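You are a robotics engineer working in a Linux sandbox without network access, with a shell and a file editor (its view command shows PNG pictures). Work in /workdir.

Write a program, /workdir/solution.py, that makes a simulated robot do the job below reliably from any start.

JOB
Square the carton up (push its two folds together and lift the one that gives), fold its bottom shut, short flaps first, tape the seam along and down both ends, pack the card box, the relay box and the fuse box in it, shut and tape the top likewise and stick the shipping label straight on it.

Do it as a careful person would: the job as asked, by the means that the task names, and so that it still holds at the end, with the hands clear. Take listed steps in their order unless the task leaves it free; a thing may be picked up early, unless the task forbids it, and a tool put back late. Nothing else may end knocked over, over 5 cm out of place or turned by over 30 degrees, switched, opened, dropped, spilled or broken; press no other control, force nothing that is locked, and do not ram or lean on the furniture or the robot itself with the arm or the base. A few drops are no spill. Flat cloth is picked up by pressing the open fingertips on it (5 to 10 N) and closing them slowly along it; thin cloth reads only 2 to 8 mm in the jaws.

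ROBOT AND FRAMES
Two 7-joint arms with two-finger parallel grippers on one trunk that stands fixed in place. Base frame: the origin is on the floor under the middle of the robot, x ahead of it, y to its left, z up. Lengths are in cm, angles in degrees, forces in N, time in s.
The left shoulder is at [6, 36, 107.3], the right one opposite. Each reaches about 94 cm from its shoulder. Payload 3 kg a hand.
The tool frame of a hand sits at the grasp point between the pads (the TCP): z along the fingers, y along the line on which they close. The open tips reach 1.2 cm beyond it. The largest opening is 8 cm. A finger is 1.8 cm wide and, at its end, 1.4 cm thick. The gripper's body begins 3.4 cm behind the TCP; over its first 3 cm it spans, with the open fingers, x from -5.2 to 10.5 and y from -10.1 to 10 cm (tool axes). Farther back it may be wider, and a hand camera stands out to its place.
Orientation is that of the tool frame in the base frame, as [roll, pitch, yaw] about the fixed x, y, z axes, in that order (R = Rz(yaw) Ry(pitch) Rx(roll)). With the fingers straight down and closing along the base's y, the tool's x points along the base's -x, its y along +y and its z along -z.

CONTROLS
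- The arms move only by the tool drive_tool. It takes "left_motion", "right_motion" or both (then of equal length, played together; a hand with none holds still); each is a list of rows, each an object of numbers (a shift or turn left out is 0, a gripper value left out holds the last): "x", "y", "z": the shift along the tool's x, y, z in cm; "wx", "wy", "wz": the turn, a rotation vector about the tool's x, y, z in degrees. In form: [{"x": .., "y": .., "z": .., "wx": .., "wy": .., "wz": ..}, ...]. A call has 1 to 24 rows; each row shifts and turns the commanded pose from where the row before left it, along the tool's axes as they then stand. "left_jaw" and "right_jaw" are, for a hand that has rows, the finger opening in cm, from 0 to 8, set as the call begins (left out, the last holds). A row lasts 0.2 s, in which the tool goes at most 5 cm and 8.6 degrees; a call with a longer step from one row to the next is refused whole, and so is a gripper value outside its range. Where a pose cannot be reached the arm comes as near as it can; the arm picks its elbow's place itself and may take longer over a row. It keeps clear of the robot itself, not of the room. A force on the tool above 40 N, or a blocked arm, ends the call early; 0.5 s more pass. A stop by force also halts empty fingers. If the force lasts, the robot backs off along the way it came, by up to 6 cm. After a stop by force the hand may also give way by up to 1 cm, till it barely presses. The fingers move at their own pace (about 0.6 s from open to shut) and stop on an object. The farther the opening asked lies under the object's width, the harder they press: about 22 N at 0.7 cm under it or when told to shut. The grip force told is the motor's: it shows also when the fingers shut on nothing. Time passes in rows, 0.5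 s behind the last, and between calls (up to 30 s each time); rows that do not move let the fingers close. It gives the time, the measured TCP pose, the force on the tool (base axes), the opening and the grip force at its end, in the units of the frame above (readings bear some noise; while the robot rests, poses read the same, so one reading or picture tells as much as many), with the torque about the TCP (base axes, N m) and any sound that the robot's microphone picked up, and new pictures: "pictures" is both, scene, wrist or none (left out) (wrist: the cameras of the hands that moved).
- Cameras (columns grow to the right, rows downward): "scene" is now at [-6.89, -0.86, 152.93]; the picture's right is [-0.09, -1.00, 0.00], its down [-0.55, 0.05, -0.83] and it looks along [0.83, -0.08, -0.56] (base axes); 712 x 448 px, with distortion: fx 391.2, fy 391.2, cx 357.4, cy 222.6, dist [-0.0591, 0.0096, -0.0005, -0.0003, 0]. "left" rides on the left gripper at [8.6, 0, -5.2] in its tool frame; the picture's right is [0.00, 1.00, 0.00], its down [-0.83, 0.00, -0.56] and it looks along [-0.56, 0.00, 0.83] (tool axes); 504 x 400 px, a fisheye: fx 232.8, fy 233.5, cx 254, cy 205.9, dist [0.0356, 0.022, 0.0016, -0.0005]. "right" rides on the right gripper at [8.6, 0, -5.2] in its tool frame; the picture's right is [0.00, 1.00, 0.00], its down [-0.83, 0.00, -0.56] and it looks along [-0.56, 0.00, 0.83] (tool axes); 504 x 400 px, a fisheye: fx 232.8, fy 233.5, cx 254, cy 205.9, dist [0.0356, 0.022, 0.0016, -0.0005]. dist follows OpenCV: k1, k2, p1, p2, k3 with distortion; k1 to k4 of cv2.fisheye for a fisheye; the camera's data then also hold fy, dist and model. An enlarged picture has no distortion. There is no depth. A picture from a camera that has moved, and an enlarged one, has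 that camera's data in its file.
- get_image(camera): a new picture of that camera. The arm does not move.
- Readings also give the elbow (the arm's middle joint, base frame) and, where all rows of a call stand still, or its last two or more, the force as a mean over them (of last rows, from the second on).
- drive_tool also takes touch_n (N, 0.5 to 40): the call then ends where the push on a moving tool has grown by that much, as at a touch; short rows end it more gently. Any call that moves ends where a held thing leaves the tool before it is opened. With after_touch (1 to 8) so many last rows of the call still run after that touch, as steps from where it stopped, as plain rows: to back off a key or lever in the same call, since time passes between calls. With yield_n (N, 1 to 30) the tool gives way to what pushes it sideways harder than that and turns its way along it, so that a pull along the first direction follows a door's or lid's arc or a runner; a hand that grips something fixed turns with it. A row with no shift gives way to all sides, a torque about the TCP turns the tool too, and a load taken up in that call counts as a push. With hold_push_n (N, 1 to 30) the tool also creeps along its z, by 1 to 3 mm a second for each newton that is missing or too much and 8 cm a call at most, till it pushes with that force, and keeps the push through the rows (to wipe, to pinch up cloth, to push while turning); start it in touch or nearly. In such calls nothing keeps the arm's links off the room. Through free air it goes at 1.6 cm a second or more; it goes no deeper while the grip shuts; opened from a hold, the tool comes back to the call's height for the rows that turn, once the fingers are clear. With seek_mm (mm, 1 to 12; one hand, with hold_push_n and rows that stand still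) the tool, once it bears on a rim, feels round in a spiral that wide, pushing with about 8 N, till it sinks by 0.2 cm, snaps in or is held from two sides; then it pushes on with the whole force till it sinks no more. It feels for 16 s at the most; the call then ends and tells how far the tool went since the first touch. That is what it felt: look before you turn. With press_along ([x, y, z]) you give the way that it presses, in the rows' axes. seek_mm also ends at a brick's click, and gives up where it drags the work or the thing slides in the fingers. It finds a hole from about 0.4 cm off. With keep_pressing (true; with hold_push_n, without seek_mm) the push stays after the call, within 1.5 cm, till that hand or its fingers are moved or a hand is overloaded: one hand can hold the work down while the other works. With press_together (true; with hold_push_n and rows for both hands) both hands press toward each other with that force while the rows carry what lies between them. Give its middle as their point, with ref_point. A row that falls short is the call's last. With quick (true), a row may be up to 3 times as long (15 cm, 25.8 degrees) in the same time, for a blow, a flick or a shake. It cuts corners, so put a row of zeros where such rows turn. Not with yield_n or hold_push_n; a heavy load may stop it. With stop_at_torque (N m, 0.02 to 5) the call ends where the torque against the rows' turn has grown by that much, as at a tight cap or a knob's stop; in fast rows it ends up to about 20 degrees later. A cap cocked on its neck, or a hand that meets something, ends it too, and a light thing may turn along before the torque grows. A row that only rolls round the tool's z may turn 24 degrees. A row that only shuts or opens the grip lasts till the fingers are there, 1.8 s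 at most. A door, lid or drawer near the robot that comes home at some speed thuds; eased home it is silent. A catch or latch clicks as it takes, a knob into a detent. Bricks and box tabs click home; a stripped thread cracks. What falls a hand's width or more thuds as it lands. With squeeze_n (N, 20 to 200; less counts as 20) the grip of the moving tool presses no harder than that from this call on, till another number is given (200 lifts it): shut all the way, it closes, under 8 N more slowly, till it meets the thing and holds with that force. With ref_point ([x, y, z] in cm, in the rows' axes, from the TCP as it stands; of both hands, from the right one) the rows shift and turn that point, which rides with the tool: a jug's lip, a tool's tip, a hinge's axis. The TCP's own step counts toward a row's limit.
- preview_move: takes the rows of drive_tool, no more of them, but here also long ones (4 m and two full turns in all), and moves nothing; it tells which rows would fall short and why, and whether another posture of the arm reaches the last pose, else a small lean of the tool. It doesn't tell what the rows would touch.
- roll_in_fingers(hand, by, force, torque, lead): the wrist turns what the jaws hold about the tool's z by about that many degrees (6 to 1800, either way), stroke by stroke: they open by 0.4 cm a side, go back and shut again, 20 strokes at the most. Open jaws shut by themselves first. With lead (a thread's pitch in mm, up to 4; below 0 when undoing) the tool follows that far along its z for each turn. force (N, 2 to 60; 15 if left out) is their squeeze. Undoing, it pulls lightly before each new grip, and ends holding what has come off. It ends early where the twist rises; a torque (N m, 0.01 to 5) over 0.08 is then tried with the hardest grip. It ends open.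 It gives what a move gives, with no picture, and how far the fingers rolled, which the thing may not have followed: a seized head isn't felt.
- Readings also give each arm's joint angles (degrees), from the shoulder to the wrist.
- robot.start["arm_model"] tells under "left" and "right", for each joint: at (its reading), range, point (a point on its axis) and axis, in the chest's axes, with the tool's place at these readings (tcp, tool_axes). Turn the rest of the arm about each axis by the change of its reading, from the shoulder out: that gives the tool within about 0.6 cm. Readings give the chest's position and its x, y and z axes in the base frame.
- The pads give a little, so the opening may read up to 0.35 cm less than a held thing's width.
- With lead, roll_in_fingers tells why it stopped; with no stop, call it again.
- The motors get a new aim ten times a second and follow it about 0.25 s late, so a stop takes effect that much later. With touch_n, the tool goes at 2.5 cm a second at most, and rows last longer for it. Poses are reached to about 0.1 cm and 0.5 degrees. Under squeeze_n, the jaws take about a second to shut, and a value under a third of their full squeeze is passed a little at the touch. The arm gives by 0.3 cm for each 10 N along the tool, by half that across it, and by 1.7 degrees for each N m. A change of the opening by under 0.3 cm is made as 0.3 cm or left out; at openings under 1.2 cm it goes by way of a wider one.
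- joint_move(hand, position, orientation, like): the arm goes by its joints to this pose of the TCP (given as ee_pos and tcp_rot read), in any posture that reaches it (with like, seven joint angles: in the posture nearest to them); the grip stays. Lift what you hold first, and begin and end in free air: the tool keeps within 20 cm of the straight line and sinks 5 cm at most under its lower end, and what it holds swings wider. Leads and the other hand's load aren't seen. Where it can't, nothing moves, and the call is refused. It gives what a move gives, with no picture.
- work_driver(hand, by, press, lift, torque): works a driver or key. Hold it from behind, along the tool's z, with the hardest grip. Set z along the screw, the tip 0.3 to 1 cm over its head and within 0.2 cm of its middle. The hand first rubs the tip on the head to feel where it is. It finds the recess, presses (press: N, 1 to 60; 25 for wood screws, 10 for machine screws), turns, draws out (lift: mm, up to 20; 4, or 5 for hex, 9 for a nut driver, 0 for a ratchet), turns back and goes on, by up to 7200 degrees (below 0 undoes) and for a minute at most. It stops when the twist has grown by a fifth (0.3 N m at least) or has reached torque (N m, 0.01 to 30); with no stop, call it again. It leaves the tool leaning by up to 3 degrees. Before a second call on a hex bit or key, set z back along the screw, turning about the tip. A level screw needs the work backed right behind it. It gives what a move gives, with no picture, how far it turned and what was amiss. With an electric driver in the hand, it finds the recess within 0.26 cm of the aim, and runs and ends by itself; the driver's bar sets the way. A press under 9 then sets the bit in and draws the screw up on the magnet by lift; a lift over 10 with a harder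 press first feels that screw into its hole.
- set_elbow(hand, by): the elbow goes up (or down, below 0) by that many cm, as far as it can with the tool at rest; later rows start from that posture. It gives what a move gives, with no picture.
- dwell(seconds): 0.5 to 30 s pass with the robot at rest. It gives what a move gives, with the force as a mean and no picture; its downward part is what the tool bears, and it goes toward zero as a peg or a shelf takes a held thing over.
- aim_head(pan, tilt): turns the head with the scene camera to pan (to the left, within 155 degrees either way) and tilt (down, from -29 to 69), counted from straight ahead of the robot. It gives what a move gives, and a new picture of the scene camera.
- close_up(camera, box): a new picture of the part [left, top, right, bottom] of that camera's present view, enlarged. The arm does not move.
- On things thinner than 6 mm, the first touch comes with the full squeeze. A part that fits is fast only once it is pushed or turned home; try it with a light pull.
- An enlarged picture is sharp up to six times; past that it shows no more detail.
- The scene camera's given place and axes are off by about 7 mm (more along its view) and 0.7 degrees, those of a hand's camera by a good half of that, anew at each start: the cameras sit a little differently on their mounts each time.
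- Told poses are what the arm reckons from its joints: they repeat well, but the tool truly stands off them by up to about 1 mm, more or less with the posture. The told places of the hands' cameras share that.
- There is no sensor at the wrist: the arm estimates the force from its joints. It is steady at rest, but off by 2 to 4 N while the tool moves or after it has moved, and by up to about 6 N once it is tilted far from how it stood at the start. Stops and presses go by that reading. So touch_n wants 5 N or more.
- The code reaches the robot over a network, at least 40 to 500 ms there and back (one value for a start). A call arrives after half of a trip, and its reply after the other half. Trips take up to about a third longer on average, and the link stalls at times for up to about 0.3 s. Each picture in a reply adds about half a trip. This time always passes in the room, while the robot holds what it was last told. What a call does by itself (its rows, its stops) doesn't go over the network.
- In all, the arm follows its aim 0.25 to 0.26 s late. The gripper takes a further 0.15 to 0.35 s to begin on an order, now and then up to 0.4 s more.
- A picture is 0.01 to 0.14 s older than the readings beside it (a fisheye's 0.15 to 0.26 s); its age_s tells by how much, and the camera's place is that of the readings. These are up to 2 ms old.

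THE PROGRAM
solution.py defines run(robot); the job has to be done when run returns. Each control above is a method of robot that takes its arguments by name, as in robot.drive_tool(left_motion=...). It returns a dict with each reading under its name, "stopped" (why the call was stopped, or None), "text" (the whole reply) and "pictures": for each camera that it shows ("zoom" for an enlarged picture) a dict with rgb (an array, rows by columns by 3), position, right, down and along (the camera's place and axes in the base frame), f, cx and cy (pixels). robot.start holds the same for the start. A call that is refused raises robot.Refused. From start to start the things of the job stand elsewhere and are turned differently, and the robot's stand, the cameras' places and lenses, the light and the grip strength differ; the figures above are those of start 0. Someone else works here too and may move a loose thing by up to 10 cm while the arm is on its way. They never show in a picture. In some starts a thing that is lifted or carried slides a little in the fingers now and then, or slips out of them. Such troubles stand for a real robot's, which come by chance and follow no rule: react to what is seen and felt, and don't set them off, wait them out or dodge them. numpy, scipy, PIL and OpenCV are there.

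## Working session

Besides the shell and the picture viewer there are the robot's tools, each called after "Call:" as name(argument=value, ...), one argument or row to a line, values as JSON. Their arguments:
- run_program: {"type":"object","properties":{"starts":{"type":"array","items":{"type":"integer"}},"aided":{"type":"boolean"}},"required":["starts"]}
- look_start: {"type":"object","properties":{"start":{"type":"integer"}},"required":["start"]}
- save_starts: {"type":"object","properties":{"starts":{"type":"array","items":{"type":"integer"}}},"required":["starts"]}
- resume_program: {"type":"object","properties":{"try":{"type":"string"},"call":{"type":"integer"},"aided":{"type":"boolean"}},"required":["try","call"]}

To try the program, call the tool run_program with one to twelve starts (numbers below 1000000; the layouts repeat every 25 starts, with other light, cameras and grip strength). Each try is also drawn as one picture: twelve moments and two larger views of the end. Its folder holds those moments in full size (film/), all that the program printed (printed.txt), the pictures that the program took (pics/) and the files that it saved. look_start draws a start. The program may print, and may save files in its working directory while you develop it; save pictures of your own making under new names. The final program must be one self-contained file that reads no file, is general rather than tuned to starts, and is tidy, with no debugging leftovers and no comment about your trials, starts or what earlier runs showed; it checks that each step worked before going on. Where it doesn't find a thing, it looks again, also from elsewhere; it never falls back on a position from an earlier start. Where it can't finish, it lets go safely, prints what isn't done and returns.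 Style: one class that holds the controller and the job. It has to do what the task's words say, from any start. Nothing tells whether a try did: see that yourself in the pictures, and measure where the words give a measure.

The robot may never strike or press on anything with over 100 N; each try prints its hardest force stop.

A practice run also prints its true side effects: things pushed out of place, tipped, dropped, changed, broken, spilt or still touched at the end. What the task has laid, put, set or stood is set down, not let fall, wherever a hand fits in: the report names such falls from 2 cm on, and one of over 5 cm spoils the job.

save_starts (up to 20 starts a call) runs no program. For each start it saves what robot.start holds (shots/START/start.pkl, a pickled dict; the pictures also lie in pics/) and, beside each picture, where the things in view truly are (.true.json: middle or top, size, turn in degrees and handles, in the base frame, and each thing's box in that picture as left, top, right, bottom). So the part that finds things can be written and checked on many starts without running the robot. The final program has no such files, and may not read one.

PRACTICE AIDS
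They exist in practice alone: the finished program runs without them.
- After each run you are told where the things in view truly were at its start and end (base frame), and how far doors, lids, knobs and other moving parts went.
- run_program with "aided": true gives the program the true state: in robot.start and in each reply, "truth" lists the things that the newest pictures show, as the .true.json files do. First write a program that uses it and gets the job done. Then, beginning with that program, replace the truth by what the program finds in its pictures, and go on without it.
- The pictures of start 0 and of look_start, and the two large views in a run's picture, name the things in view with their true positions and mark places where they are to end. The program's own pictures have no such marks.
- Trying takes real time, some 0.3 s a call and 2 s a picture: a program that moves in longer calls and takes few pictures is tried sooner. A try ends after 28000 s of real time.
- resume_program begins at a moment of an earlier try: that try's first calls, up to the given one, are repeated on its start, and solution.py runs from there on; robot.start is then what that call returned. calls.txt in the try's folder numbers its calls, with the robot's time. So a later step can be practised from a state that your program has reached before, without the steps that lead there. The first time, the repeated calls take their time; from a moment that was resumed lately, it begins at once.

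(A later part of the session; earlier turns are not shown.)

```bash
cd /workdir && cat src/e_box.py src/f_erect.py src/g_fold.py
```

```text
    # ------------------------------------------------------------ handling the boxes

    def room(self, poses, opening, *but):
        """The least gap between a hand in these poses and the things."""
        others = self.bulk(*but)
        return min(gap(hand_parts(pose, opening), others) for pose in poses)

    def free_opening(self, hand, name, pose, grasp, room):
        """The widest opening with which the hand has room for this grasp of the box at pose, or None."""
        target, width = within(pose, grasp), BOXES[name][1]
        if reachable(hand, target) and reachable(hand, raised(target, 11)):
            for opening in (8, width + 2, width + 0.9):
                if (self.room([raised(target, z) for z in (0, 3, 6)], opening, name) >= room
                        and gap(hand_parts(target, opening), box_parts(name, pose)) > 0.3):
                    return opening
        return None

    def free_spots(self, name, wanted):
        """Wanted places for a box that leave room for the fingers, from the handiest on."""
        now, others, size = self.things[name], self.bulk(name), vec(*BOXES[name])
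        spots = [vec(x, y, now[2] + wrap(yaw - now[2], 180)) for x in np.arange(self.front + 3, 90, 1.5)
                 for y in np.arange(self.left_edge - 3, -12, -1.5) for yaw in (0, 45, 90, 135)]
        for spot in sorted(spots, key=lambda s: np.hypot(*(s - now)[:2]) + abs(s[2] - now[2]) / 30 + max(s[0] - 70, 0)):
            x, y, _ = abs(rz(spot[2])) @ size / 2
            if spot[0] - x > self.front - 1 and spot[1] + y < self.left_edge:
                free = gap(on_table([cuboid(UP, size / 2 + (0, 1.5, 0))], spot), others) > 1.2
                if free and all(wanted(name, spot + (error, error, 0)) for error in (-0.5, 0.5)):
                    yield spot

    def route(self, name, grasp, spot, heights):
        """The poses that take a box to the spot at the lowest of the heights at which it gets by, or None."""
        now, others = self.things[name], self.bulk(name)
        stations = np.linspace(now, spot, int(np.hypot(*(spot - now)[:2]) / 2 + abs(spot[2] - now[2]) / 15) + 2)
        for height in heights:
            way = [raised(within(station, grasp), height) for station in stations]
            boxes = [placed(box_parts(name, station), height * UP, np.eye(3)) for station in stations[1:]]
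            if min(gap(box, others) for box in boxes) > 0.7 and self.room(way[1:], BOXES[name][1], name) > 0.4:
                return way
        return None

    def plan_shift(self, names, wanted, lifted=True):
        """The easiest way to carry, or else drag, one of the boxes to a spot where it is wanted, or None."""
        spots = {name: list(itertools.islice(self.free_spots(name, wanted), 150 if lifted else 25)) for name in names}
        for room, hand, name in itertools.product((0.8, 0.2), HANDS, names):
            now = self.things[name]
            for grasp in box_grasps(name, lifted):
                opening = self.free_opening(hand, name, now, grasp, room)
                for spot in spots[name] if opening else ():
                    twist = wrist_angle(hand, within(spot, grasp)) - wrist_angle(hand, within(now, grasp))
                    if abs(twist) < 150 and self.free_opening(hand, name, spot, grasp, 0.6):
                        heights = (1.5, 4.6, 9, 20) if lifted else (0.3,)
                        if self.route(name, grasp, spot, heights):
                            return hand, name, grasp, opening, spot, heights
        return None

    def plan_unblocking(self, name):
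        """A move that frees a box which can't be lifted where it lies: of a neighbour, or a drag of the box itself."""
        def apart(other, pose):
            return gap(box_parts(other, pose), box_parts(name, self.things[name])) > 5

        def handy(_, pose):
            return any(self.free_opening(LEFT, name, pose, grasp, 1) for grasp in list(box_grasps(name, True))[:2])

        near = [other for other in BOXES if other != name and other in self.things and not apart(other, self.things[other])]
        return (self.plan_shift(near, lambda other, pose: apart(other, pose) and self.out_of_the_way(other, pose))
                or self.plan_shift([name], handy, lifted=False))

    def take(self, hand, name, grasp, opening):
        """Closes the hand on a box. Returns False, with the hand clear, if the box has been moved."""
        self.reach(hand, raised(within(self.things[name], grasp), 11), opening)
        if not self.stayed(name, hand):
            return False
        target, width = within(self.things[name], grasp), BOXES[name][1]
        self.move({hand: [raised(target, 5.5)]}, step=2.5)
        if self.move({hand: [target]}, step=1, touch=8):
            self.grip(hand, width - 1)
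            if -0.5 < self.opening(hand) - width < 0.5 + 6 * abs(grasp[1][0, 1]):
                return True
            self.grip(hand, opening)
        self.lift(hand, 11)
        self.find(name)
        return False

    def carry(self, hand, name, grasp, spot, heights):
        """Takes the held box to the spot and sets it down."""
        way = self.route(name, grasp, spot, heights) or [self.aim[hand]]
        self.move({hand: way + [raised(within(spot, grasp), heights[0])]}, step=2.5)
        self.move({hand: [raised(within(spot, grasp), -0.1)]}, step=0.8, touch=8)
        self.things[name] = spot
        self.grip(hand, min(self.opening(hand) + 1.1, 8))
        self.lift(hand, 11, step=2.5)

    def shift(self, names, wanted):
        """Moves those of the boxes that aren't where they are wanted(name, pose)."""
        for _ in range(3 * len(names) + 3):
            astray = [name for name in names if not wanted(name, self.things[name])]
            if not astray:
                return
            plan = self.plan_shift(astray, wanted) or next(filter(None, map(self.plan_unblocking, astray)), None)
            if not plan:
                raise RuntimeError(f'there is no way to move the {astray[0]}')
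            hand, name, grasp, opening, spot, heights = plan
            self.park(RIGHT if hand == LEFT else LEFT)
            if self.take(hand, name, grasp, opening):
                self.carry(hand, name, grasp, spot, heights)
                self.stayed(name, hand)
        raise RuntimeError('a box does not stay where it is needed')
    # ------------------------------------------------------------ erecting the carton

    def flat_goal(self):
        return vec(self.front + 8.5, -16, 0)

    def out_of_the_way(self, name, pose):
        """Whether a box leaves room for the carton and for the left hand that works on it."""
        goal = self.flat_goal()
        lane = on_table([cuboid((0, 22, 2), (3.5, 13, 2)), cuboid((1, 0, 2), (14, 18, 2))], goal)
        fold = on_table([cuboid((-3, HALF_L, 2), (11, 1.5, 2))], self.things['carton'])
        return gap(box_parts(name, pose), np.vstack([lane, fold])) > 1.5

    def slide_flat(self):
        """Clamps the flat carton between the closed fingertips and slides it within easy reach."""
        def fingertips(hand, inward, z=TABLE + 0.3):
            return at_fold(hand, offset, inward + BOARD * (abs(offset) > HALF_H), z)

        def merit(x, hand):
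            poses = [within(flat, at_fold(hand, x, -1, TABLE + 0.3)) for flat in (self.things['carton'], goal)]
            return min(self.room(poses, 0, 'carton'), 1) - abs(x) / 20 - 50 * max(stretch(hand, poses[0]) - 0.99, 0)

        goal = self.flat_goal()
        offset = max((0, -3, 3, -8, 8, -11), key=lambda x: min(merit(x, hand) for hand in HANDS))
        for hand in HANDS:
            self.reach(hand, within(self.things['carton'], fingertips(hand, -1, TABLE + 11)), 0)
        if not self.stayed('carton', *HANDS):
            return
        flat = self.things['carton']
        self.together(lambda hand: [fingertips(hand, -1, TABLE + 4)], frame=flat, step=2.5)
        if self.together(lambda hand: [fingertips(hand, -1)], frame=flat, step=1, touch=8):
            inward = self.close_in(fingertips, flat, 10, 1.5)
            way = np.linspace(flat, goal, 8)
            self.together(lambda hand: [within(station, fingertips(hand, inward)) for station in way], step=1.2, turn=3)
            self.together(lambda hand: [fingertips(hand, -1)], frame=goal, step=1)
            self.things['carton'] = goal
        self.together(lambda hand: [raised(self.aim[hand], 11)], step=2.5)

    def prepare_flat(self):
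        """Makes room, brings the flat carton to its place and leaves the hands over its folds."""
        for _ in range(6):
            self.shift(list(BOXES), self.out_of_the_way)
            if (abs(self.things['carton'] - self.flat_goal()) > (1.5, 2, 4)).any():
                self.slide_flat()
                continue
            for hand in HANDS:
                self.reach(hand, within(self.things['carton'], at_fold(hand, 0, -1, TABLE + 11)), 5)
            if self.stayed('carton', *HANDS):
                return
        raise RuntimeError('the flat carton does not come to its place')

    def square_up(self):
        """Pushes the two folds together, lifts the right one, which gives, and swings it over the top."""
        def low(hand, inward):
            return at_fold(hand, 0, inward, TABLE + (0.3 if hand == LEFT else 0.8))

        def swung(hand, angle):
            if hand == LEFT:
                tilt, back = np.interp(angle, (45, 75), (8, 20)), np.interp(angle, (30, 60, 88, 102), (0, 0.4, 0.8, 13))
                return at_fold(hand, 0, -back, TABLE + 0.3 + 0.015 * tilt + np.interp(angle, (88, 102), (0, 5)), tilt)
            radius = 2 * HALF_W - np.interp(angle, (22, 45, 80, 100), (0, 0.3, 0.3, 0.6))
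            return at_fold(hand, 0, 2 * HALF_W - radius * cos(angle) - BOARD * sin(angle),
                           TABLE + BOARD * (1 - cos(angle)) + radius * sin(angle))

        for push in (24, 28, 32):
            self.prepare_flat()
            flat = self.things['carton']
            self.together(lambda hand: [raised(low(hand, -1), 4)], frame=flat, step=2.5)
            if not self.together(lambda hand: [low(hand, -1)], frame=flat, step=1, touch=8):
                raise RuntimeError('something lies beside the folds')
            self.close_in(low, flat, push, 3)
            self.lift(RIGHT, 3, step=0.3)
            self.together(lambda hand: [swung(hand, angle) for angle in range(18, 103, 7)], frame=flat, step=1.2)
            # Folded card springs back: bend it on to its stop, then let it come back slowly.
            self.move({RIGHT: [swung(RIGHT, angle) for angle in (109, 116, 123)]}, flat, step=1.2)
            self.move({RIGHT: [swung(RIGHT, angle) for angle in (130, 137, 144)]}, flat, step=0.5, touch=12)
            self.move({RIGHT: [swung(RIGHT, angle) for angle in range(123, 66, -7)]}, flat, step=0.5, touch=10)
            self.lift(RIGHT, 6, step=1.5)
            self.park()
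            view = self.zoom(skeleton(lying_carton(flat, 60)))
            numbers, share = refine([view], self.mounts, lambda trial: [(lying_carton(trial, trial[3]), 'brown')],
                                    (*flat, 75), (3, 3, 10, 20), (3, 1.2, 0.5), self.bulk('carton'))
            if share > 0.6 and numbers[3] > 58:
                self.things['carton'], self.angles[0] = numbers[:3], numbers[3]
                return
            self.find('carton')
        raise RuntimeError('the carton does not open')

    def hands_beside(self, pose, jaws, margin):
        """Brings both hands to pose(hand, inward) in the carton's frame, a little short of its walls."""
        for _ in range(4):
            carton = self.things['carton']
            for hand in HANDS:
                self.reach(hand, self.aloft(hand, (within(carton, pose(hand, -9))[0], leaning(hand, 0))), jaws)
            if self.stayed('carton', *HANDS):
                carton = self.things['carton']
                self.together(lambda hand: [raised(pose(hand, -margin - 1), 16), raised(pose(hand, -margin), 6)], frame=carton)
                if self.together(lambda hand: [pose(hand, -margin)], frame=carton, step=1, touch=10):
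                    return carton
                self.together(lambda hand: [raised(self.aim[hand], 16)], step=2)
        raise RuntimeError('the hands do not get beside the carton')

    def stand_up(self):
        """Squeezes the tube square between both hands and stands it on its top flaps."""
        def held(hand, inward, z=TABLE + 11.2, roll=-90, y=-11.2 * cos(self.angles[0]) / sin(self.angles[0])):
            return sideways(hand, vec(0, y, z), roll, HALF_L + BOARD - inward)

        tube = self.hands_beside(held, np.interp(self.angles[0], (60, 72), (4, 7)), 4)
        inward = self.close_in(held, tube, 11, 2.5)
        self.together(lambda hand: [held(hand, inward, TABLE + 15)], frame=tube, step=1)
        goal = vec(min(self.front + 12.8, 70.5) + 2.35, self.bench[1], 0)
        rolls = [(TABLE + 22, roll) for roll in range(-90, 1, 15)] + [(TABLE + 15.5, 0)]
        self.together(lambda hand: [held(hand, inward, z, roll, 0) for z, roll in rolls], frame=goal, step=2, turn=6)
        self.together(lambda hand: [held(hand, inward, TABLE + 13.5, 0, 0)], frame=goal, step=0.4)
        self.together(lambda hand: [held(hand, -3, TABLE + 13.5, 0, 0)], frame=goal, step=0.7)
        self.things['carton'], self.rim, self.angles[0] = moved(goal, -2.35, 0, 90), BOTTOM_RIM, 90
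        self.together(lambda hand: [held(hand, -8, TABLE + 34, 0, 0)], frame=goal)
        self.find('carton')


    # ------------------------------------------------------------ folding the bottom

    def fold_short_flaps(self):
        """Folds both short flaps far past flat with the inner fingers, since they spring back by nearly half."""
        def fork(hand, inward, up):
            place = vec(SIDE[hand] * (HALF_L + 5.5 - inward), 0, BOTTOM_RIM - BOARD + up + TIP)
            return place, rz(-90) @ DOWN

        carton = self.approach('carton', {hand: fork(hand, -5, 14) for hand in HANDS}, 8)
        for way in (((-3, 6.5), (2, 6), (3, 3.5), (3.3, -3.6), (2, -3.6)), ((3.3, -3.6), (3.3, 5), (0, 14))):
            self.together(lambda hand: [fork(hand, *station) for station in way], frame=carton, step=1)
        self.expect(0, 90, 0, 90)

    def spin(self):
        """Turns the carton by a long flap till its seam points away from the robot."""
        grasp = vec(0, -HALF_W - BOARD / 2, BOTTOM_RIM + FLAP - 1.3), DOWN
        carton = self.approach('carton', {RIGHT: raised(grasp, 6)}, 4)
        self.move({RIGHT: [grasp]}, carton, step=1.5)
        self.grip(RIGHT, 0)
        self.move({RIGHT: [within(station, grasp) for station in np.linspace(carton, self.bench, 18)]}, turn=6)
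        self.things['carton'] = self.bench
        self.grip(RIGHT, 4)
        self.lift(RIGHT, 6)
        self.find('carton')
        if (abs(self.things['carton'] - self.bench) > (2, 3, 8)).any():
            raise RuntimeError('the carton has not followed the hand')

    def fold_long_flaps(self):
        """Presses both long flaps flat, so that they stay about half shut."""
        def pushing(hand, angle):
            return on_flap(hand, BOTTOM_RIM, angle, 35, 0, 5.5)

        carton = self.approach('carton', {hand: raised(pushing(hand, -50), 10) for hand in HANDS}, 6)
        for angles in (range(-50, 96, 13), (95,), range(80, -11, -15)):
            self.together(lambda hand: [pushing(hand, angle) for angle in angles], frame=carton, step=1.5)
        self.expect(45, 90, 45, 90)
```

```bash
cd /workdir && cat src/h_tape.py src/i_pack.py src/j_label.py src/z_run.py; cat dev/hook.py; cat dev/build.py; cat dev/log.sh
```

```text
    # ------------------------------------------------------------ taping

    def grip_gun(self, grasp):
        gun = self.approach('gun', {RIGHT: (grasp[0] + (-4, 0, 11), grasp[1])}, 5)
        self.move({RIGHT: [raised(grasp, 4)]}, gun, step=2)
        if self.move({RIGHT: [grasp]}, gun, step=1, touch=10):
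            self.grip(RIGHT, 0)
        if abs(self.opening(RIGHT) - 2.2) > 0.4:
            raise RuntimeError('the gun is not in the hand')

    def slide_gun(self, goal):
        self.grip_gun(on_handle(-10))
        self.move({RIGHT: [on_handle(-10)]}, goal, step=0.7)
        self.things['gun'] = goal
        self.grip(RIGHT, 5)
        self.lift(RIGHT, 11, step=2)

    def tape(self):
        """Fetches the gun, tapes the seam and lays the gun back."""
        self.park(LEFT)
        for _ in range(3):
            handle = within(self.things['gun'], on_handle())
            excess = 70 * (stretch(RIGHT, handle) - 0.99)
            if excess > 0.7:
                self.slide_gun(self.things['gun'] - excess * unit(from_shoulder(RIGHT, handle[0]) * (1, 1, 0)))
        self.grip_gun(on_handle())
        self.lift(RIGHT, 14, step=2)
        ready = within(moved(self.bench, 0, -18), taping(-3, self.rim + 11, 0))
        self.move({RIGHT: [ready]})
        self.lay_tape()
        self.move({RIGHT: [ready, within(self.things['gun'], raised(on_handle(), 14))]})
        self.move({RIGHT: [raised(on_handle(), 3)]}, self.things['gun'], step=2.5)
        self.move({RIGHT: [on_handle()]}, self.things['gun'], step=0.7, touch=10)
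        self.grip(RIGHT, 5)
        self.lift(RIGHT, 11, step=2)
        self.expect(90, 90, 90, 90)

    def lay_tape(self):
        """Rolls the tape up the far wall, along the seam and down the near wall, and cuts it there."""
        def roll(*stations, twist=0, step=0.8):
            self.heard = ''
            self.move({RIGHT: [taping(x, top + z, lean, twist, slid) for x, z, lean in stations]}, carton, step, 4)

        def astride(z):
            return tip_at(vec(-7.7, 0, top + z), rz(-35) @ ry(-32) @ DOWN, 0.9)

        def aside(z):
            return tip_at(vec(4, 5.8, top + z), leaning(LEFT, 35), 0.9)

        top, end, slid = self.rim + 0.2, HALF_L + BOARD + 1.2, 0.0
        self.reach(LEFT, within(self.things['carton'], astride(9)), 8)
        self.settle('carton', [self.look(LEFT)], self.things['carton'])
        carton = self.things['carton']
        self.move({LEFT: [astride(-0.4)]}, carton, step=1)
        roll((4, 11, 0), (end + 0.8, 4, 0), step=3)
        roll((end + 0.8, -LEG, -1), (end, -LEG, -1), step=1.5)
        for twist in (4, 7, 10):
            roll((end, -LEG, -1), twist=twist)
            roll((end, -0.7, -1), twist=twist, step=0.5)
            if 'rip' in self.heard:
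                break
        else:
            raise RuntimeError('the tape does not take')
        roll((end + 0.2, -0.7, 0), (end + 0.2, 1, 0), (end - 1, 2, 0), (end - 2.7, 2, 0))
        slid = 0.9 - self.press([RIGHT], lambda _, depth: taping(end - 2.7, top + 1.8 - depth, 0), carton, lambda _: -UP, 9, 2)
        roll((end - 2.1, 0.9, 0), (2.5, 0.9, 0))
        self.move({LEFT: [astride(4), (vec(-7, 12, top + 8), rz(-55) @ ry(-32) @ DOWN), aside(5)]}, carton)
        self.move({LEFT: [aside(-0.5)]}, carton, step=1, jaws=6)
        roll((-4, 0.9, 0), (2 - end, 0.9, 10))
        roll(*[(1.5 - end, 1.6, lean) for lean in (15, 30, 45, 60, 75, 90)], (-end - 0.4, 1, 97), (-end - 0.4, -1, 97), step=2)
        x = -end - 0.4 + self.press([RIGHT], lambda _, depth: taping(depth - end - 0.4, top - 1, 97, 0, slid), carton,
                                    lambda _: vec(1, 0, 0), 8, 2.5)
        roll((x, -LEG, 97), step=0.5)
        roll((-end - 1, -LEG, 97), (-end - 1, -LEG, 70), (-end - 2.5, -LEG, 50), (-end - 5, -LEG, 25), (-end - 9.5, -LEG, 10), step=1.5)
        if 'snap' not in self.heard:
            raise RuntimeError('the tape has not parted')
        roll((-end - 6, 8, 10), step=3)
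        self.move({LEFT: [aside(10)]}, carton, step=2)
        self.park(LEFT)

    # ------------------------------------------------------------ packing

    def turn_over(self):
        """Takes the carton by its long walls and rolls it upright."""
        def held(hand, inward, x=2.5, z=TABLE + 12, roll=-180):
            return sideways(hand, vec(x, 0, z), roll, HALF_W + BOARD - inward, 8)

        carton = self.hands_beside(held, 7, 2.5)
        inward = self.close_in(held, carton, 12, 2.5)
        self.together(lambda hand: [held(hand, inward, z=TABLE + 21)], frame=carton, step=2)
        rolls = [(TABLE + 22, roll) for roll in range(-180, 1, 15)] + [(TABLE + 9, 0)]
        self.together(lambda hand: [held(hand, inward, -2.5, z, roll) for z, roll in rolls], frame=self.bench, step=2, turn=6)
        self.together(lambda hand: [held(hand, inward, -2.5, TABLE + 7, 0)], frame=self.bench, step=0.4)
        self.together(lambda hand: [held(hand, -3, -2.5, TABLE + 7, 0)], frame=self.bench, step=0.7)
        self.things['carton'], self.rim, self.angles = self.bench, TOP_RIM, vec(90, 0, 0, 0, 0)
        self.together(lambda hand: [held(hand, -7, -2.5, TABLE + 28, 0)], frame=self.bench)
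        self.find('carton')

    def spread_flaps(self):
        """Bends the long top flaps outward, to make room for the hand."""
        def hooked(hand, y, z, tilt):
            return beside(hand, 0, y, TOP_RIM + z, tilt)

        carton = self.approach('carton', {hand: hooked(hand, 14, 17, 20) for hand in HANDS}, 4)
        for way in (((6.5, 11.7, 15), (6.5, 6.2, 15), (10, 6.2, 10), (13, 4.7, 10), (14.5, 1.7, 10), (14.5, 0, 10)),
                    ((14.5, 5, 10), (16, 14, 10))):
            self.together(lambda hand: [hooked(hand, *station) for station in way], frame=carton, step=2)
        self.expect(-45, 0, -45, 0)

    def packing_grasp(self, name, pose):
        """The grasp and the opening with which the right hand can take a box at this pose to the carton, or None."""
        for flip in (0, 180):
            grasp = vec(0, 0, TABLE + BOXES[name][2] - 0.7), rz(flip) @ DOWN @ ry(16)
            opening = self.free_opening(RIGHT, name, pose, grasp, 0.5)
            if opening:
                return grasp, opening
        return None

    def pack(self, name, x, roll, floor):
        """Sets a box crosswise on the floor height. The hand fills the carton's length, so it rolls to reach x."""
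        def inside(up):
            z = floor + (height - 0.7) * cos(roll) + width / 2 * sin(roll) + up
            return vec(x, 0, z), ry(roll) @ rz(90) @ DOWN @ ry(16)

        _, width, height = BOXES[name]
        for _ in range(4):
            self.shift([name], self.packing_grasp)
            self.park(LEFT)
            if self.take(RIGHT, name, *self.packing_grasp(name, self.things[name])):
                break
        carton = self.things['carton']
        self.lift(RIGHT, 24, step=2.5)
        self.move({RIGHT: [inside(24)]}, carton, step=2.5, turn=6)
        self.move({RIGHT: [inside(1.5)]}, carton, step=1.5, touch=8)
        self.move({RIGHT: [inside(0.2)]}, carton, step=0.5, touch=8)
        self.grip(RIGHT, width + 1)
        del self.things[name]
        self.move({RIGHT: [inside(5)]}, carton, step=1.5)

    def pack_boxes(self):
        """Packs the card box and pushes it to the near end, then stacks the other two in the middle."""
        def pushing(x, z):
            return vec(x, 0, TABLE + z), ry(6) @ rz(90) @ DOWN @ ry(16)

        self.pack('card box', -2.8, 20, TABLE + 0.7)
        self.move({RIGHT: [pushing(0.2, 9), pushing(0.2, 3.3)]}, self.things['carton'], step=1.5, jaws=0)
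        self.grip(RIGHT, 8)
        self.move({RIGHT: [pushing(-1.1, 3.3), pushing(-0.6, 3.3)]}, self.things['carton'], step=0.7)
        self.lift(RIGHT, 24)
        self.pack('relay box', -0.8, 8, TABLE + 0.4)
        self.lift(RIGHT, 20)
        self.pack('fuse box', -1.1, 8, TABLE + 3.2)
        self.lift(RIGHT, 20)
        self.expect(-45, 0, -45, 0)

    # ------------------------------------------------------------ closing

    def fold_top_short_flaps(self):
        """Folds both short flaps in by opening the jaws, and on down as far as the boxes allow."""
        def fork(hand, up):
            return beside(hand, -SIDE[hand] * (HALF_L + 2.3), 0, TOP_RIM + up, 18)

        carton = self.approach('carton', {hand: fork(hand, 14) for hand in (RIGHT, LEFT)}, 0)
        self.together(lambda hand: [fork(hand, 6.2)], frame=carton, step=1.5)
        for jaws in (2, 3.5, 5, 6.5, 8):
            self.together(lambda hand: [fork(hand, 6.2)], frame=carton, jaws=jaws)
        self.together(lambda hand: [fork(hand, -2.1)], frame=carton, step=1)
        self.together(lambda hand: [fork(hand, 14)], frame=carton, step=1.5)
        self.expect(-45, 65, -45, 65)

    def fold_top_long_flaps(self):
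        """The right hand holds the short flaps flat till the left long flap lies on them, then folds the other."""
        def pushing(hand, angles):
            tilt, x = (np.interp(angles[0], (30, 90), (60, 50)), -5) if hand == LEFT else (50, 2)
            return [on_flap(hand, TOP_RIM, angle, tilt, x, np.interp(angle, (-20, 60), (7, 5))) for angle in angles]

        def at(hand, *stations):
            return [beside(hand, -5 if hand == LEFT else 0, y, TOP_RIM + z, tilt) for y, z, tilt in stations]

        carton = self.approach('carton', {RIGHT: at(RIGHT, (1.5, 14, 15))[0], LEFT: at(LEFT, (24, 14, 40))[0]}, 8)
        self.move({RIGHT: at(RIGHT, (1.5, -1, 15))}, carton, step=1)
        self.move({LEFT: at(LEFT, (18, 3.7, 60))}, carton, step=2, jaws=6)
        self.move({LEFT: pushing(LEFT, range(-55, 36, 15))}, carton, step=1)
        self.move({LEFT: pushing(LEFT, range(60, 76, 15))}, carton, step=1)
        self.move({RIGHT: at(RIGHT, (2.5, 5.7, 15), (6, 13.7, 20), (22, 13.7, 35), (18, 3.7, 50))}, carton, step=2)
        self.move({LEFT: pushing(LEFT, [96])}, carton, step=1)
        self.move({RIGHT: pushing(RIGHT, range(-54, 97, 15))}, carton, step=1)
        self.together(lambda hand: pushing(hand, range(81, 5, -15)), frame=carton, step=1.5)
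        self.expect(45, 90, 45, 90)


    # ------------------------------------------------------------ labelling

    def take_label(self, heading):
        """Pinches the corner that juts out of the feeder."""
        def pinch(z, pitch=32, back=0.0):
            return pinching(heading, TABLE + FEEDER[2] + 0.5 + z, pitch, back)

        label = self.approach('label', {LEFT: pinch(8, back=5)}, 2.5)
        self.move({LEFT: [pinch(0, back=4)]}, label, step=2)
        if not self.move({LEFT: [pinch(0)]}, label, step=1, touch=10):
            raise RuntimeError('something is in the way of the label')
        self.grip(LEFT, 0)
        self.move({LEFT: [pinch(3, 28, 0.3), pinch(12, 24, 2)]}, label, step=1)

    def label_error(self, spot, slope):
        """How far the label is off the spot (x, y, yaw), when it slopes down to the carton's top by so much."""
        def shapes(trial):
            axes = rz(trial[2]) @ ry(trial[3]) @ rx(trial[4])
            middle = vec(*trial[:2], TOP_RIM + 0.2 + 7.5 * sin(slope))
            return [(placed(sheet_parts(LABEL, vec(0, 0, 0), 0), middle, axes), 'white')]

        guess, hand = (*spot, slope, slope), hand_parts(self.pose(LEFT), 0)
        view = self.zoom(skeleton(grown(shapes(guess)[0][0], 3)))
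        pose, share = refine([view], self.mounts, shapes, guess, (3, 3, 15, 4, 4), (2.5, 1, 0.4), grown(hand, 0.4))
        if share < 0.5:
            raise RuntimeError('the label is not on the carton')
        return vec(*((pose[:3] - spot) @ rz(spot[2]))[:2], pose[2] - spot[2])

    def stick_label(self):
        """Lays the label straight on the left flap, tacks it with the right hand, lets go and presses it all over."""
        def pinch(z, back=0.0):
            return pinching(heading, top + z, 24, back)

        def dab(x, y, z, tilt=0):
            return tip_at(vec(x, y, top + z), leaning(RIGHT, tilt), 0.9 * (tilt > 0))

        self.find('label')
        top, heading = TOP_RIM + 0.2, max(-60, -72 - self.things['label'][2])
        self.take_label(heading)
        frame = spot = moved(self.things['carton'], 0, 4.2)
        self.move({LEFT: [pinch(10)]}, frame, step=2.5)
        for tries_left in (3, 2, 1, 0):
            self.move({LEFT: [pinch(6), pinch(2.5)]}, frame, step=1)
            error = self.label_error(spot, 10)
            if (abs(error) < (0.8, 0.3, 1.2)).all() or not tries_left:
                break
            self.lift(LEFT, 3.5, step=1)
            frame = moved(frame, *-error)
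        self.reach(RIGHT, within(spot, dab(4.2, -2.5, 5, 25)), 0)
        self.press([RIGHT], lambda _, depth: dab(4.2, -2.5, 0.8 - depth, 25), spot, lambda _: -UP, 8, 2)
        self.move({LEFT: [pinch(2.8)] * 3}, frame, jaws=1.3)
        self.move({LEFT: [pinch(2.8, 4)]}, frame, step=0.6)
        self.park(LEFT)
        self.lift(RIGHT, 3)
        for x, y in itertools.product((1.6, -1.6), (-2.7, 0, 2.7)):
            self.move({RIGHT: [raised(self.aim[RIGHT], 1.2), within(spot, dab(x, y, 1))]}, step=2, jaws=5)
            self.move({RIGHT: [dab(x, y, -1)]}, spot, step=0.25, touch=12)
        self.find('carton')
        if (abs(self.label_error(moved(self.things['carton'], 0, 4.2), 0)) > (3, 1, 5)).any():
            raise RuntimeError('the label is not straight')
    # ------------------------------------------------------------ the whole job

    def steps(self):
        return [('find the things', self.survey), ('square the carton up', self.square_up),
                ('stand it upside down', self.stand_up), ('fold the short bottom flaps', self.fold_short_flaps),
                ('turn the carton lengthwise', self.spin), ('fold the long bottom flaps', self.fold_long_flaps),
                ('tape the bottom', self.tape), ('turn the carton upright', self.turn_over),
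                ('open its top', self.spread_flaps), ('pack the boxes', self.pack_boxes),
                ('fold the short top flaps', self.fold_top_short_flaps),
                ('fold the long top flaps', self.fold_top_long_flaps), ('tape the top', self.tape),
                ('stick the label on', self.stick_label)]

    def work(self):
        for what, step in self.steps():
            step()


def run(robot):
    Packer(robot).work()


# ================= dev hook
AT = {}
import copy, pickle, base64, zlib, time, traceback, sys
np.set_printoptions(precision=2, suppress=True, linewidth=200)
_refine, _search = refine, search
say = print; OUT = None
def print(*a, **k):
    global OUT
    OUT = OUT or open('dev.txt', 'w'); say(*a, file=OUT, flush=True)
    if EXP is not None or LOUD or str(a[0]).startswith(('FAILED', 'Not done', 'RETRY')): say(*a)
LOUD = False
def refine(views, *a, **k):
    r = _refine(views, *a, **k); f = sys._getframe(1)
    print('   fit', f.f_locals.get('name', f.f_code.co_name), '+'.join(v['camera'][0] for v in views), r[0][-4:] if len(r[0]) > 8 else r[0].round(1), '%.2f' % r[1], DEV.err(f.f_locals.get('name'), r[0]))
    mounts = a[0](r[0]) if callable(a[0]) else a[0]; hidden = a[5] if len(a) > 5 else ()
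    for j, v in enumerate(views):
        im = np.ascontiguousarray(v['rgb'][..., ::-1])
        for parts, colour in a[1](r[0]):
            eye, axes = eye_of(v, mounts); number, place, axis = edge_points(parts, 0.5); pts = points_of(parts, number, place)
            nrm = unit(np.cross(parts[number, :, axis], pts - eye)); A, B = (pierced(parts, eye, pts + sd * 0.01 * nrm) for sd in (1, -1))
            for P, col in ((pts[A != B], (0, 0, 255)), (points_of(parts, *outline(v, mounts, parts, colour, 0.3, hidden)[:2]), (0, 255, 0))):
                for u, w in zip(*pixels(v, mounts, P)): cv2.circle(im, (int(np.clip(u, -9, 9999)), int(np.clip(w, -9, 9999))), 1, col, -1)
        cv2.imwrite('fit%03d_%d.jpg' % (DEV.calls, j), im)
    return r
def search(*a, **k):
    r = _search(*a, **k); print('   search', r[0], '%.2f' % r[1]); return r
class Dev(Packer):
    calls = 0; T = {}
    def call(self, control, **a):
        try: r = super().call(control, **a)
        except self.robot.Refused as e:
            print('REFUSED', control, e); raise
        self.calls += 1; AT[self.calls] = copy.deepcopy({k: self.__dict__[k] for k in self.__dict__ if k not in ('robot', 'reading', 'head', 'heard')})
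        if control == 'joint_move': AT[self.calls]['aim'][a['hand']] = self.pose(a['hand'])
        for t in r.get('truth') or []: self.T[t['name']] = t
        f = sys._getframe(1); chain = []
        while f:
            if f.f_locals.get('self') is self and f.f_code.co_name not in ('move', 'together', 'work', 'call', '<lambda>', '<genexpr>'): chain.append('%s:%d' % (f.f_code.co_name, f.f_lineno))
            f = f.f_back
        lines = [l[:230] for l in r['text'].split('\n') if any(k in l for k in ('out of reach', 'leant', 'heard', 'would meet', 'stopped in', 'left the'))]
        if control in ('drive_tool', 'joint_move'):
            hs = [h for h in HANDS if h + '_motion' in a or a.get('hand') == h]
            LOG.write('%d %s %s %s\n' % (self.calls, control[0], '<'.join(chain[:3]), ' | '.join('%s %s F%s M%s w%.2f q%s' % (h[0], self.pose(h)[0].round(1), self.force(h).round(0), r[h + '_moment'], self.opening(h), np.round(r[h + '_joint angles']).astype(int)) for h in hs)) + ''.join('      > %s\n' % l for l in lines)); LOG.flush()
        if r['stopped'] or any('heard' not in l for l in lines): print('  #%d' % self.calls, '<'.join(chain[:2]), r['stopped'] and r['stopped'][:110] or lines)
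        return r
    def err(self, name, p):
        t = self.T.get({'gun': 'red tape gun', 'label': 'shipping label'}.get(name, name))
        if not t or len(p) not in (3, 8): return ''
        p = p[:3]
        c, yaw = vec(*t['centre']), t['yaw'] + 90 * (name == 'label')
        if name == 'carton':
            if not self.rim: yaw += 90
            else:
                c = c + 8.67 * min((rz(yaw + 90)[:, 0], rz(yaw - 90)[:, 0]), key=lambda d: np.hypot(*(c + 8.67 * d - p)[:2]))
        return 'err %s' % vec(*(p - c)[:2], wrap(p[2] - yaw, 180)).round(1)
    def show(self, tag='', cam='scene'):
        self.T.clear(); self.call('get_image', camera=cam); t = self.T.get('carton', {})
        print(tag, ' | '.join('%s F%s' % (self.pose(h)[0].round(1), self.force(h).round(0)) for h in HANDS), self.flaps(), t.get('centre'), t.get('yaw'))
    def flaps(self):
        return ' '.join('%s=%.0f' % (''.join(w[0] for w in n.split()[1:3]), t['now']) for n, t in sorted(self.T.items(), key=lambda i: i[0].split()[-2:]) if 'now' in t)
    def work(self):
        first = 0
        if STATE:
            state = pickle.loads(zlib.decompress(base64.b64decode(STATE))); first = state.pop('stage')
            if 'form' in state:
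                f = state.pop('form'); state['rim'], state['angles'] = (None, vec(f[1], 0, 0, 0, 0)) if len(f) == 2 else (f[1], vec(90, *f[2]))
            self.__dict__.update(state)
        for i, (what, step) in list(enumerate(self.steps()))[first:LAST] if EXP is None else [(first, ('exp', lambda: EXP(self)))]:
            t0 = time.time()
            try: self.perform(step) if hasattr(self, 'perform') else step()
            except Exception as e:
                print('FAILED', what, repr(e)[:200], [(f.name, f.lineno) for f in traceback.extract_tb(e.__traceback__)][-4:]); self.call('get_image', camera='scene'); print(self.flaps()); return
            print('== %d %s: call %d t %.0f real %.0f' % (i, what, self.calls, self.reading.get('clock', 0), time.time() - t0), self.flaps())
            state = {k: v for k, v in self.__dict__.items() if k not in ('robot', 'reading')}
            state.update(stage=i + 1, head={k: (v[..., :0] if k == 'rgb' else v) for k, v in self.head.items() if k != 'image'})
            pickle.dump(state, open('state%d.pkl' % (i + 1), 'wb'))
def run(robot):
    global DEV, LOG
    LOG = open('log.txt', 'w'); DEV = Dev(robot); DEV.work()
    pickle.dump((AT, {k: (v[..., :0] if k == 'rgb' else v) for k, v in DEV.head.items() if k != 'image'}), open('at.pkl', 'wb'))
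EXP = None
_likeness = likeness
def likeness(rgb, colour):
    r = _likeness(rgb, colour); f = sys._getframe(1)
    if f.f_code.co_name == 'expect': print('   flap', f.f_locals['there'], r.size, '%.2f' % np.nanmean(r))
    return r
def _gun(self):
    self.T.clear(); self.call('get_image', camera='scene'); t = self.T.get('red tape gun')
    p, R = self.pose(RIGHT); G = R @ (ry(-19.7) @ DOWN).T
    if t: print('   gun centre off', (vec(*t['centre']) - p) @ G + HANDLE, 'handle', (vec(*t['handles'][0]) - p) @ G + HANDLE - (-9.35, -1.68, 0))
Dev.gun = _gun
def lab(self, s):
    self.T.clear(); self.call('get_image', camera='scene'); t = self.T.get('shipping label', {})
    c = self.things['carton']; p = vec(*t.get('centre', (0, 0, 0))); loc = (p - (*c[:2], 0)) @ rz(c[2])
    print(s, loc.round(1), 'yaw', round(wrap(t.get('yaw', 0) + 90 - c[2], 180), 1), 'tilt', t.get('tilt'), t.get('foot_top_z'), self.force(LEFT).round(0), self.force(RIGHT).round(0), self.opening(LEFT), self.heard); self.heard = ''
    if t: self.zoom([p + (8, 8, 3), p - (8, 8, 3), p + (8, -8, 0), p + (-8, 8, 0)])
#!/usr/bin/env python3
# build.py final | dev [LAST] [RUN STAGE] | exp RUN CALL < snippet (defines EXP(self))
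import sys,glob,pickle,zlib,base64,os
src=''.join(open(f).read() for f in sorted(glob.glob('/workdir/src/*.py'))); a=sys.argv
enc=lambda st:base64.b64encode(zlib.compress(pickle.dumps(st))).decode()
run=lambda n:sorted(glob.glob(f'/workdir/runs/{n}*'))[0]
if a[1]=='exp':
    d=run(a[2]); n=int(a[3])
    if os.path.exists(d+'/at.pkl'): at,head=pickle.load(open(d+'/at.pkl','rb')); st=dict(at[n],head=head,stage=0)
    else: st=pickle.load(open(d+'/state1.pkl','rb')); st['calls']=n; del st['aim']
    src+=open('/workdir/dev/hook.py').read()+f'LAST=99\nSTATE={enc(st)!r}\n'+sys.stdin.read(); print('resume',os.path.basename(d),'call',n)
elif a[1]=='dev':
    last=int(a[2]) if len(a)>2 else 99; s=''
    if len(a)>3:
        d=run(a[3]); st=pickle.load(open(f'{d}/state{a[4]}.pkl','rb')); s=enc(st); print('resume',os.path.basename(d),'call',st['calls'])
    src+=open('/workdir/dev/hook.py').read()+f'LAST={last}\nSTATE={s!r}\n'
open('/workdir/solution.py','w').write(src); compile(src,'s','exec'); print(src.count('\n'),'lines')
#!/bin/bash
# log.sh RUN from to
d=$(ls -d /workdir/runs/$1* | head -1); awk -v a=$2 -v b=$3 '/^[0-9]/{n=$1} n>=a&&n<=b' $d/log.txt | sed -e 's/  */ /g; s/\[ /[/g; s/ \]/]/g; s/\. / /g; s/\.\]/]/g; s/<[a-z_]*:[0-9]*<[a-z_]*:[0-9]* / /' | cut -c1-${4:-200}
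```

```bash
cd /workdir && ls runs | tail -15; ls runs/078_start4; for s in 4 2 17; do echo "=== $s"; tail -n 32 runs/078_start$s/dev.txt | cut -c1-200; done
```

```text
074_start0
075_start0
076_start0
077_start1
077_start2
077_start3
077_start5
078_start16
078_start17
078_start2
078_start4
078_start6
078_start7
078_start8
078_start9
at.pkl
calls.txt
dev.txt
film
film.png
fit023_0.jpg
fit023_1.jpg
fit023_2.jpg
fit023_3.jpg
fit023_4.jpg
fit023_5.jpg
fit024_0.jpg
fit025_0.jpg
fit026_0.jpg
fit027_0.jpg
fit028_0.jpg
fit029_0.jpg
fit033_0.jpg
fit042_0.jpg
fit047_0.jpg
fit056_0.jpg
fit061_0.jpg
fit069_0.jpg
fit070_0.jpg
fit074_0.jpg
fit083_0.jpg
fit092_0.jpg
fit092_1.jpg
fit110_0.jpg
fit110_1.jpg
fit129_0.jpg
fit137_0.jpg
fit137_1.jpg
fit154_0.jpg
fit162_0.jpg
fit162_1.jpg
fit170_0.jpg
fit175_0.jpg
fit183_0.jpg
fit191_0.jpg
fit191_1.jpg
fit199_0.jpg
fit204_0.jpg
fit213_0.jpg
fit252_0.jpg
fit261_0.jpg
fit261_1.jpg
fit276_0.jpg
fit284_0.jpg
fit284_1.jpg
fit291_0.jpg
fit296_0.jpg
fit305_0.jpg
fit311_0.jpg
fit329_0.jpg
fit338_0.jpg
fit344_0.jpg
fit359_0.jpg
fit368_0.jpg
fit374_0.jpg
fit386_0.jpg
fit395_0.jpg
fit395_1.jpg
fit408_0.jpg
fit417_0.jpg
fit417_1.jpg
fit430_0.jpg
fit435_0.jpg
fit444_0.jpg
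fit479_0.jpg
fit481_0.jpg
fit485_0.jpg
fit492_0.jpg
fit495_0.jpg
fit523_0.jpg
fit524_0.jpg
log.txt
pics
printed.txt
solution.py
state1.pkl
state10.pkl
state11.pkl
state12.pkl
state13.pkl
state14.pkl
state2.pkl
state3.pkl
state4.pkl
state5.pkl
state6.pkl
state7.pkl
state8.pkl
state9.pkl
=== 4
   fit carton s [ 67.2 -20.2  -6.7  91.6 -44.6   1.4 -44.2   0. ] 0.91 err [ 0.2 -0.1  0.3]
== 9 pack the boxes: call 387 t 687 real 152 bw=92 bb=90 fb=90 lb=90 rb=90 lw=88 rw=88 bt=-45 ft=-45 lt=-0 rt=0
   fit carton r+l [ 67.3 -20.3  -6.9  91.9 -45.1  -0.  -45.9  -0.1] 0.97 err [ 0.2 -0.2  0.1]
   fit carton s [ 67.7 -20.3  -6.8  91.5 -44.4  65.6 -44.1  65. ] 0.96 err [ 0.1 -0.1  0.2]
   flap False 202 0.07
== 10 fold the short top flaps: call 409 t 718 real 26 bw=92 bb=90 fb=90 lb=90 rb=90 lw=88 rw=88 bt=-45 ft=-45 lt=66 rt=64
   fit carton r+l [ 67.8 -20.4  -7.4  92.1 -47.8  66.3 -44.2  66.4] 0.99 err [ 0.2 -0.2 -0.4]
   fit carton s [ 67.7 -20.3  -6.9  91.6  43.3  90.5  50.6  90. ] 0.96 err [ 0.1 -0.1  0.1]
   flap False 250 0.00
   flap False 248 0.00
   flap True 21 0.96
   flap True 21 1.00
== 11 fold the long top flaps: call 431 t 763 real 46 bw=92 bb=90 fb=90 lb=90 rb=90 lw=88 rw=88 bt=44 ft=51 lt=89 rt=88
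   fit gun r [ 80.9 -56.7  -0.4] 1.00 err [-0.  -0.2 -0.4]
   fit carton l [ 67.9 -20.3  -7.1  91.5  42.1  90.3  50.2  90. ] 0.90 err [ 0.3 -0.1 -0.1]
   fit carton s [ 67.9 -20.3  -6.7  91.8  90.   90.5  89.9  90. ] 0.90 err [ 0.3 -0.1  0.3]
   flap False 21 0.00
   flap False 21 0.00
== 12 tape the top: call 480 t 859 real 132 bw=92 bb=90 fb=90 lb=90 rb=90 lw=88 rw=88 bt=90 ft=90 lt=90 rt=90
   fit label s [ 89.8   4.2 -27.4] 1.00 err [-0.  -0.2  0.6]
   fit label l [ 90.1   4.4 -28.1] 1.00 err [ 0.3  0.  -0.1]
   fit label_error s [ 67.7 -16.4  -7.8   9.4   5.8] 1.00 
   fit label_error s [ 68.4 -16.2  -6.8   9.4   6.5] 1.00 
  #510 stick_label:1306 stopped in row 8 (right hand): the force on the tool changed by as much as was asked; the commanded pose now l
  #512 stick_label:1306 stopped in row 8 (right hand): the force on the tool changed by as much as was asked; the commanded pose now l
  #514 stick_label:1306 stopped in row 8 (right hand): the force on the tool changed by as much as was asked; the commanded pose now l
  #516 stick_label:1306 stopped in row 9 (right hand): the force on the tool changed by as much as was asked; the commanded pose now l
  #518 stick_label:1306 stopped in row 9 (right hand): the force on the tool changed by as much as was asked; the commanded pose now l
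  #520 stick_label:1306 stopped in row 8 (right hand): the force on the tool changed by as much as was asked; the commanded pose now l
   fit carton s [ 67.9 -20.3  -6.7  91.7  90.   90.5  89.9  90. ] 0.90 err [ 0.2 -0.1  0.3]
   fit label_error s [ 68.6 -16.1  -6.8  -0.    0.1] 1.00 
== 13 stick the label on: call 524 t 931 real 91 bw=92 bb=90 fb=90 lb=90 rb=90 lw=88 rw=88 bt=90 ft=90 lt=90 rt=90
=== 2
   fit carton l+r [ 67.2 -20.   -5.4  89.6  -0.2  90.   -1.4  90. ] 0.70 err [0.2 0.  1.6]
   fit carton s [ 67.2 -19.9  -5.9  90.5  47.8  90.   44.9  90. ] 0.84 err [-0.1  0.1 -0.9]
   flap False 200 0.00
   flap False 49 0.00
   flap True 27 1.00
   flap True 27 1.00
== 5 fold the long bottom flaps: call 180 t 291 real 21 bw=90 bb=46 rb=89 fb=46 lb=87 lw=90 rw=90 bt=-0 ft=1 lt=0 rt=0
   fit gun r [ 74.  -59.3   8.6] 1.00 err [ 0.1  0.  -0.4]
   fit carton l [ 67.2 -20.1  -5.6  91.1  47.6  90.2  45.1  90. ] 0.91 err [-0.1 -0.  -0.6]
   fit carton s [ 67.6 -20.   -3.6  90.   89.   90.5  91.2  90. ] 0.76 err [-0.2  0.1 -0.6]
   flap False 27 0.53
   flap False 27 0.00
== 6 tape the bottom: call 232 t 392 real 133 bw=90 bb=90 rb=90 fb=90 lb=90 lw=90 rw=90 bt=2 ft=2 lt=0 rt=0
   fit carton l+r [ 67.8 -20.   -5.9  89.3  90.   90.   90.   90. ] 0.63 err [ 0.   0.1 -2.9]
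   fit carton s [ 67.9 -20.   -8.5  90.3   1.3   1.9   6.8   0. ] 0.92 err [0.  0.  0.5]
== 7 turn the carton upright: call 256 t 437 real 44 bw=90 bb=90 rb=90 fb=90 lb=90 lw=90 rw=90 bt=1 ft=1 lt=0 rt=0
   fit carton l+r [ 67.9 -20.   -8.6  89.8  -0.2   1.8  -0.1   1.8] 1.00 err [0.1 0.1 0.4]
   fit carton s [ 67.8 -19.9  -8.6  90.1 -44.4   1.3 -43.7   0. ] 0.94 err [-0.   0.1  0.4]
   flap False 29 0.00
   flap False 29 0.00
   flap True 172 0.90
   flap True 247 0.87
== 8 open its top: call 272 t 463 real 19 bw=90 bb=90 rb=90 fb=90 lb=90 lw=90 rw=90 bt=-45 ft=-45 lt=0 rt=0
   fit card box l [62.4 27.  -0. ] 0.87 err [ 0.  0. -0.]
   fit card box l [62.4 24.  45.1] 0.74 err [-0.  -0.   0.1]
   fit card box r [62.4 24.1 45. ] 0.94 err [0.  0.1 0. ]
   fit relay box l [77.5 30.   0.1] 1.00 err [-0.   0.   0.1]
   fit relay box l [62.4 24.  44.9] 1.00 err [-0.1 -0.1 -0.1]
REFUSED joint_move it found no way there; nothing moved
  #322 reach:614<take:865 ['right hand out of reach, approached as far as the arm can: row 19 (row 19: joint 7 at its end (1 is at the shoulder); short by 1.2 cm and 2.0 degrees)']
FAILED pack the boxes RuntimeError('the right hand fell short') [('pack', 1187), ('take', 865), ('reach', 614), ('move', 581)]
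bw=90 bb=90 rb=90 fb=90 lb=90 lw=90 rw=90 bt=-45 ft=-45 lt=0 rt=0
=== 17
   fit card box l [71.6 -7.2 -0.5] 0.84 err [-0.   0.  -0.5]
   fit card box l [65.2 25.2  0.1] 0.93 err [-0.  -0.   0.1]
   fit relay box l [ 63.1   1.7 170.3] 1.00 err [-0.  -0.1  0.3]
   fit relay box l [ 74.2   7.2 179.8] 1.00 err [-0.1 -0.  -0.2]
   fit carton l+r [ 71.1 -27.8  -3.9] 1.00 err [-0.  -0.1  0.1]
   fit carton l+r [ 63.9 -16.2  -1. ] 1.00 err [-0. -0.  0.]
  #96 square_up:977 stopped in row 11 (right hand): the force on the tool changed by as much as was asked; the commanded pose now 
   fit square_up s [ 63.7 -16.1  -1.3  73.8] 0.99 
== 1 square the carton up: call 104 t 162 real 106 bw=106 bb=0 fb=0 lb=-0 rb=0 lw=74 rw=74 bt=0 ft=0 lt=0 rt=-0
   fit carton l+r [ 63.7 -16.1  -1.3] 1.00 err [-0.1  0.  -0.3]
   fit carton s [ 67.4 -20.1  89.6  90.1   1.7   0.5   0.    0.4] 0.95 err [-0.  -0.1 -0.4]
== 2 stand it upside down: call 131 t 208 real 47 bw=90 bb=0 fb=0 lb=-0 rb=0 lw=90 rw=90 bt=0 ft=0 lt=0 rt=-0
   fit carton l+r [ 67.4 -20.   89.8  90.    0.   -0.2  -0.1   0.9] 0.93 err [-0.1  0.  -0.2]
   fit carton s [ 67.5 -19.9  90.2  89.6   2.2  90.   -2.2  90. ] 0.97 err [ 0.  -0.   0.2]
   flap False 122 0.29
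== 3 fold the short bottom flaps: call 148 t 237 real 23 bw=91 bb=0 fb=0 lb=86 rb=89 lw=89 rw=89 bt=0 ft=1 lt=0 rt=-0
   fit carton r [ 67.4 -19.8  90.4  89.1   0.4  90.    0.7  87.1] 0.95 err [-0.1  0.1  0.4]
   fit carton s [ 67.  -20.1  -6.1  92.4   0.5  90.8  -0.2  89.7] 0.86 err [ 0.1 -0.2 -0.1]
== 4 turn the carton lengthwise: call 160 t 256 real 19 bw=88 bb=0 fb=0 lb=86 rb=89 lw=92 rw=92 bt=-0 ft=1 lt=0 rt=-0
   fit carton l+r [ 67.1 -20.   -5.   91.2   0.2  90.   -0.1  90. ] 0.83 err [ 0.2 -0.1  1. ]
   fit carton s [ 67.  -20.   -4.8  90.5  46.   90.3  44.8  90. ] 0.94 err [-0.  -0.1  0.2]
   flap False 202 0.24
   flap False 47 0.01
   flap True 27 0.99
   flap True 27 1.00
== 5 fold the long bottom flaps: call 177 t 284 real 21 bw=90 bb=46 fb=45 lb=87 rb=89 lw=90 rw=90 bt=-0 ft=1 lt=0 rt=-0
   fit gun r [ 88.  -67.   19.3] 1.00 err [0.  0.1 0.3]
   fit gun r [ 84.5 -65.6  18.6] 1.00 err [ 0.1  0.  -0.4]
   fit carton l [ 67.1 -20.   -4.8  90.9  46.9  90.2  45.3  90. ] 0.91 err [ 0.1 -0.   0.2]
  #203 roll:1100<lay_tape:1113 stopped in row 5 (right hand): the held thing left the tool; the commanded pose is now the measured one
FAILED tape the bottom RuntimeError('stopped in row 5 (right hand): the held thing left the tool; the commanded pose is now the measured one') [('tape', 1088), ('lay_tape', 1113), ('roll', 1100), ('mo
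bw=92 bb=83 fb=84 lb=90 rb=90 lw=88 rw=88 bt=-0 ft=2 lt=0 rt=-0
```

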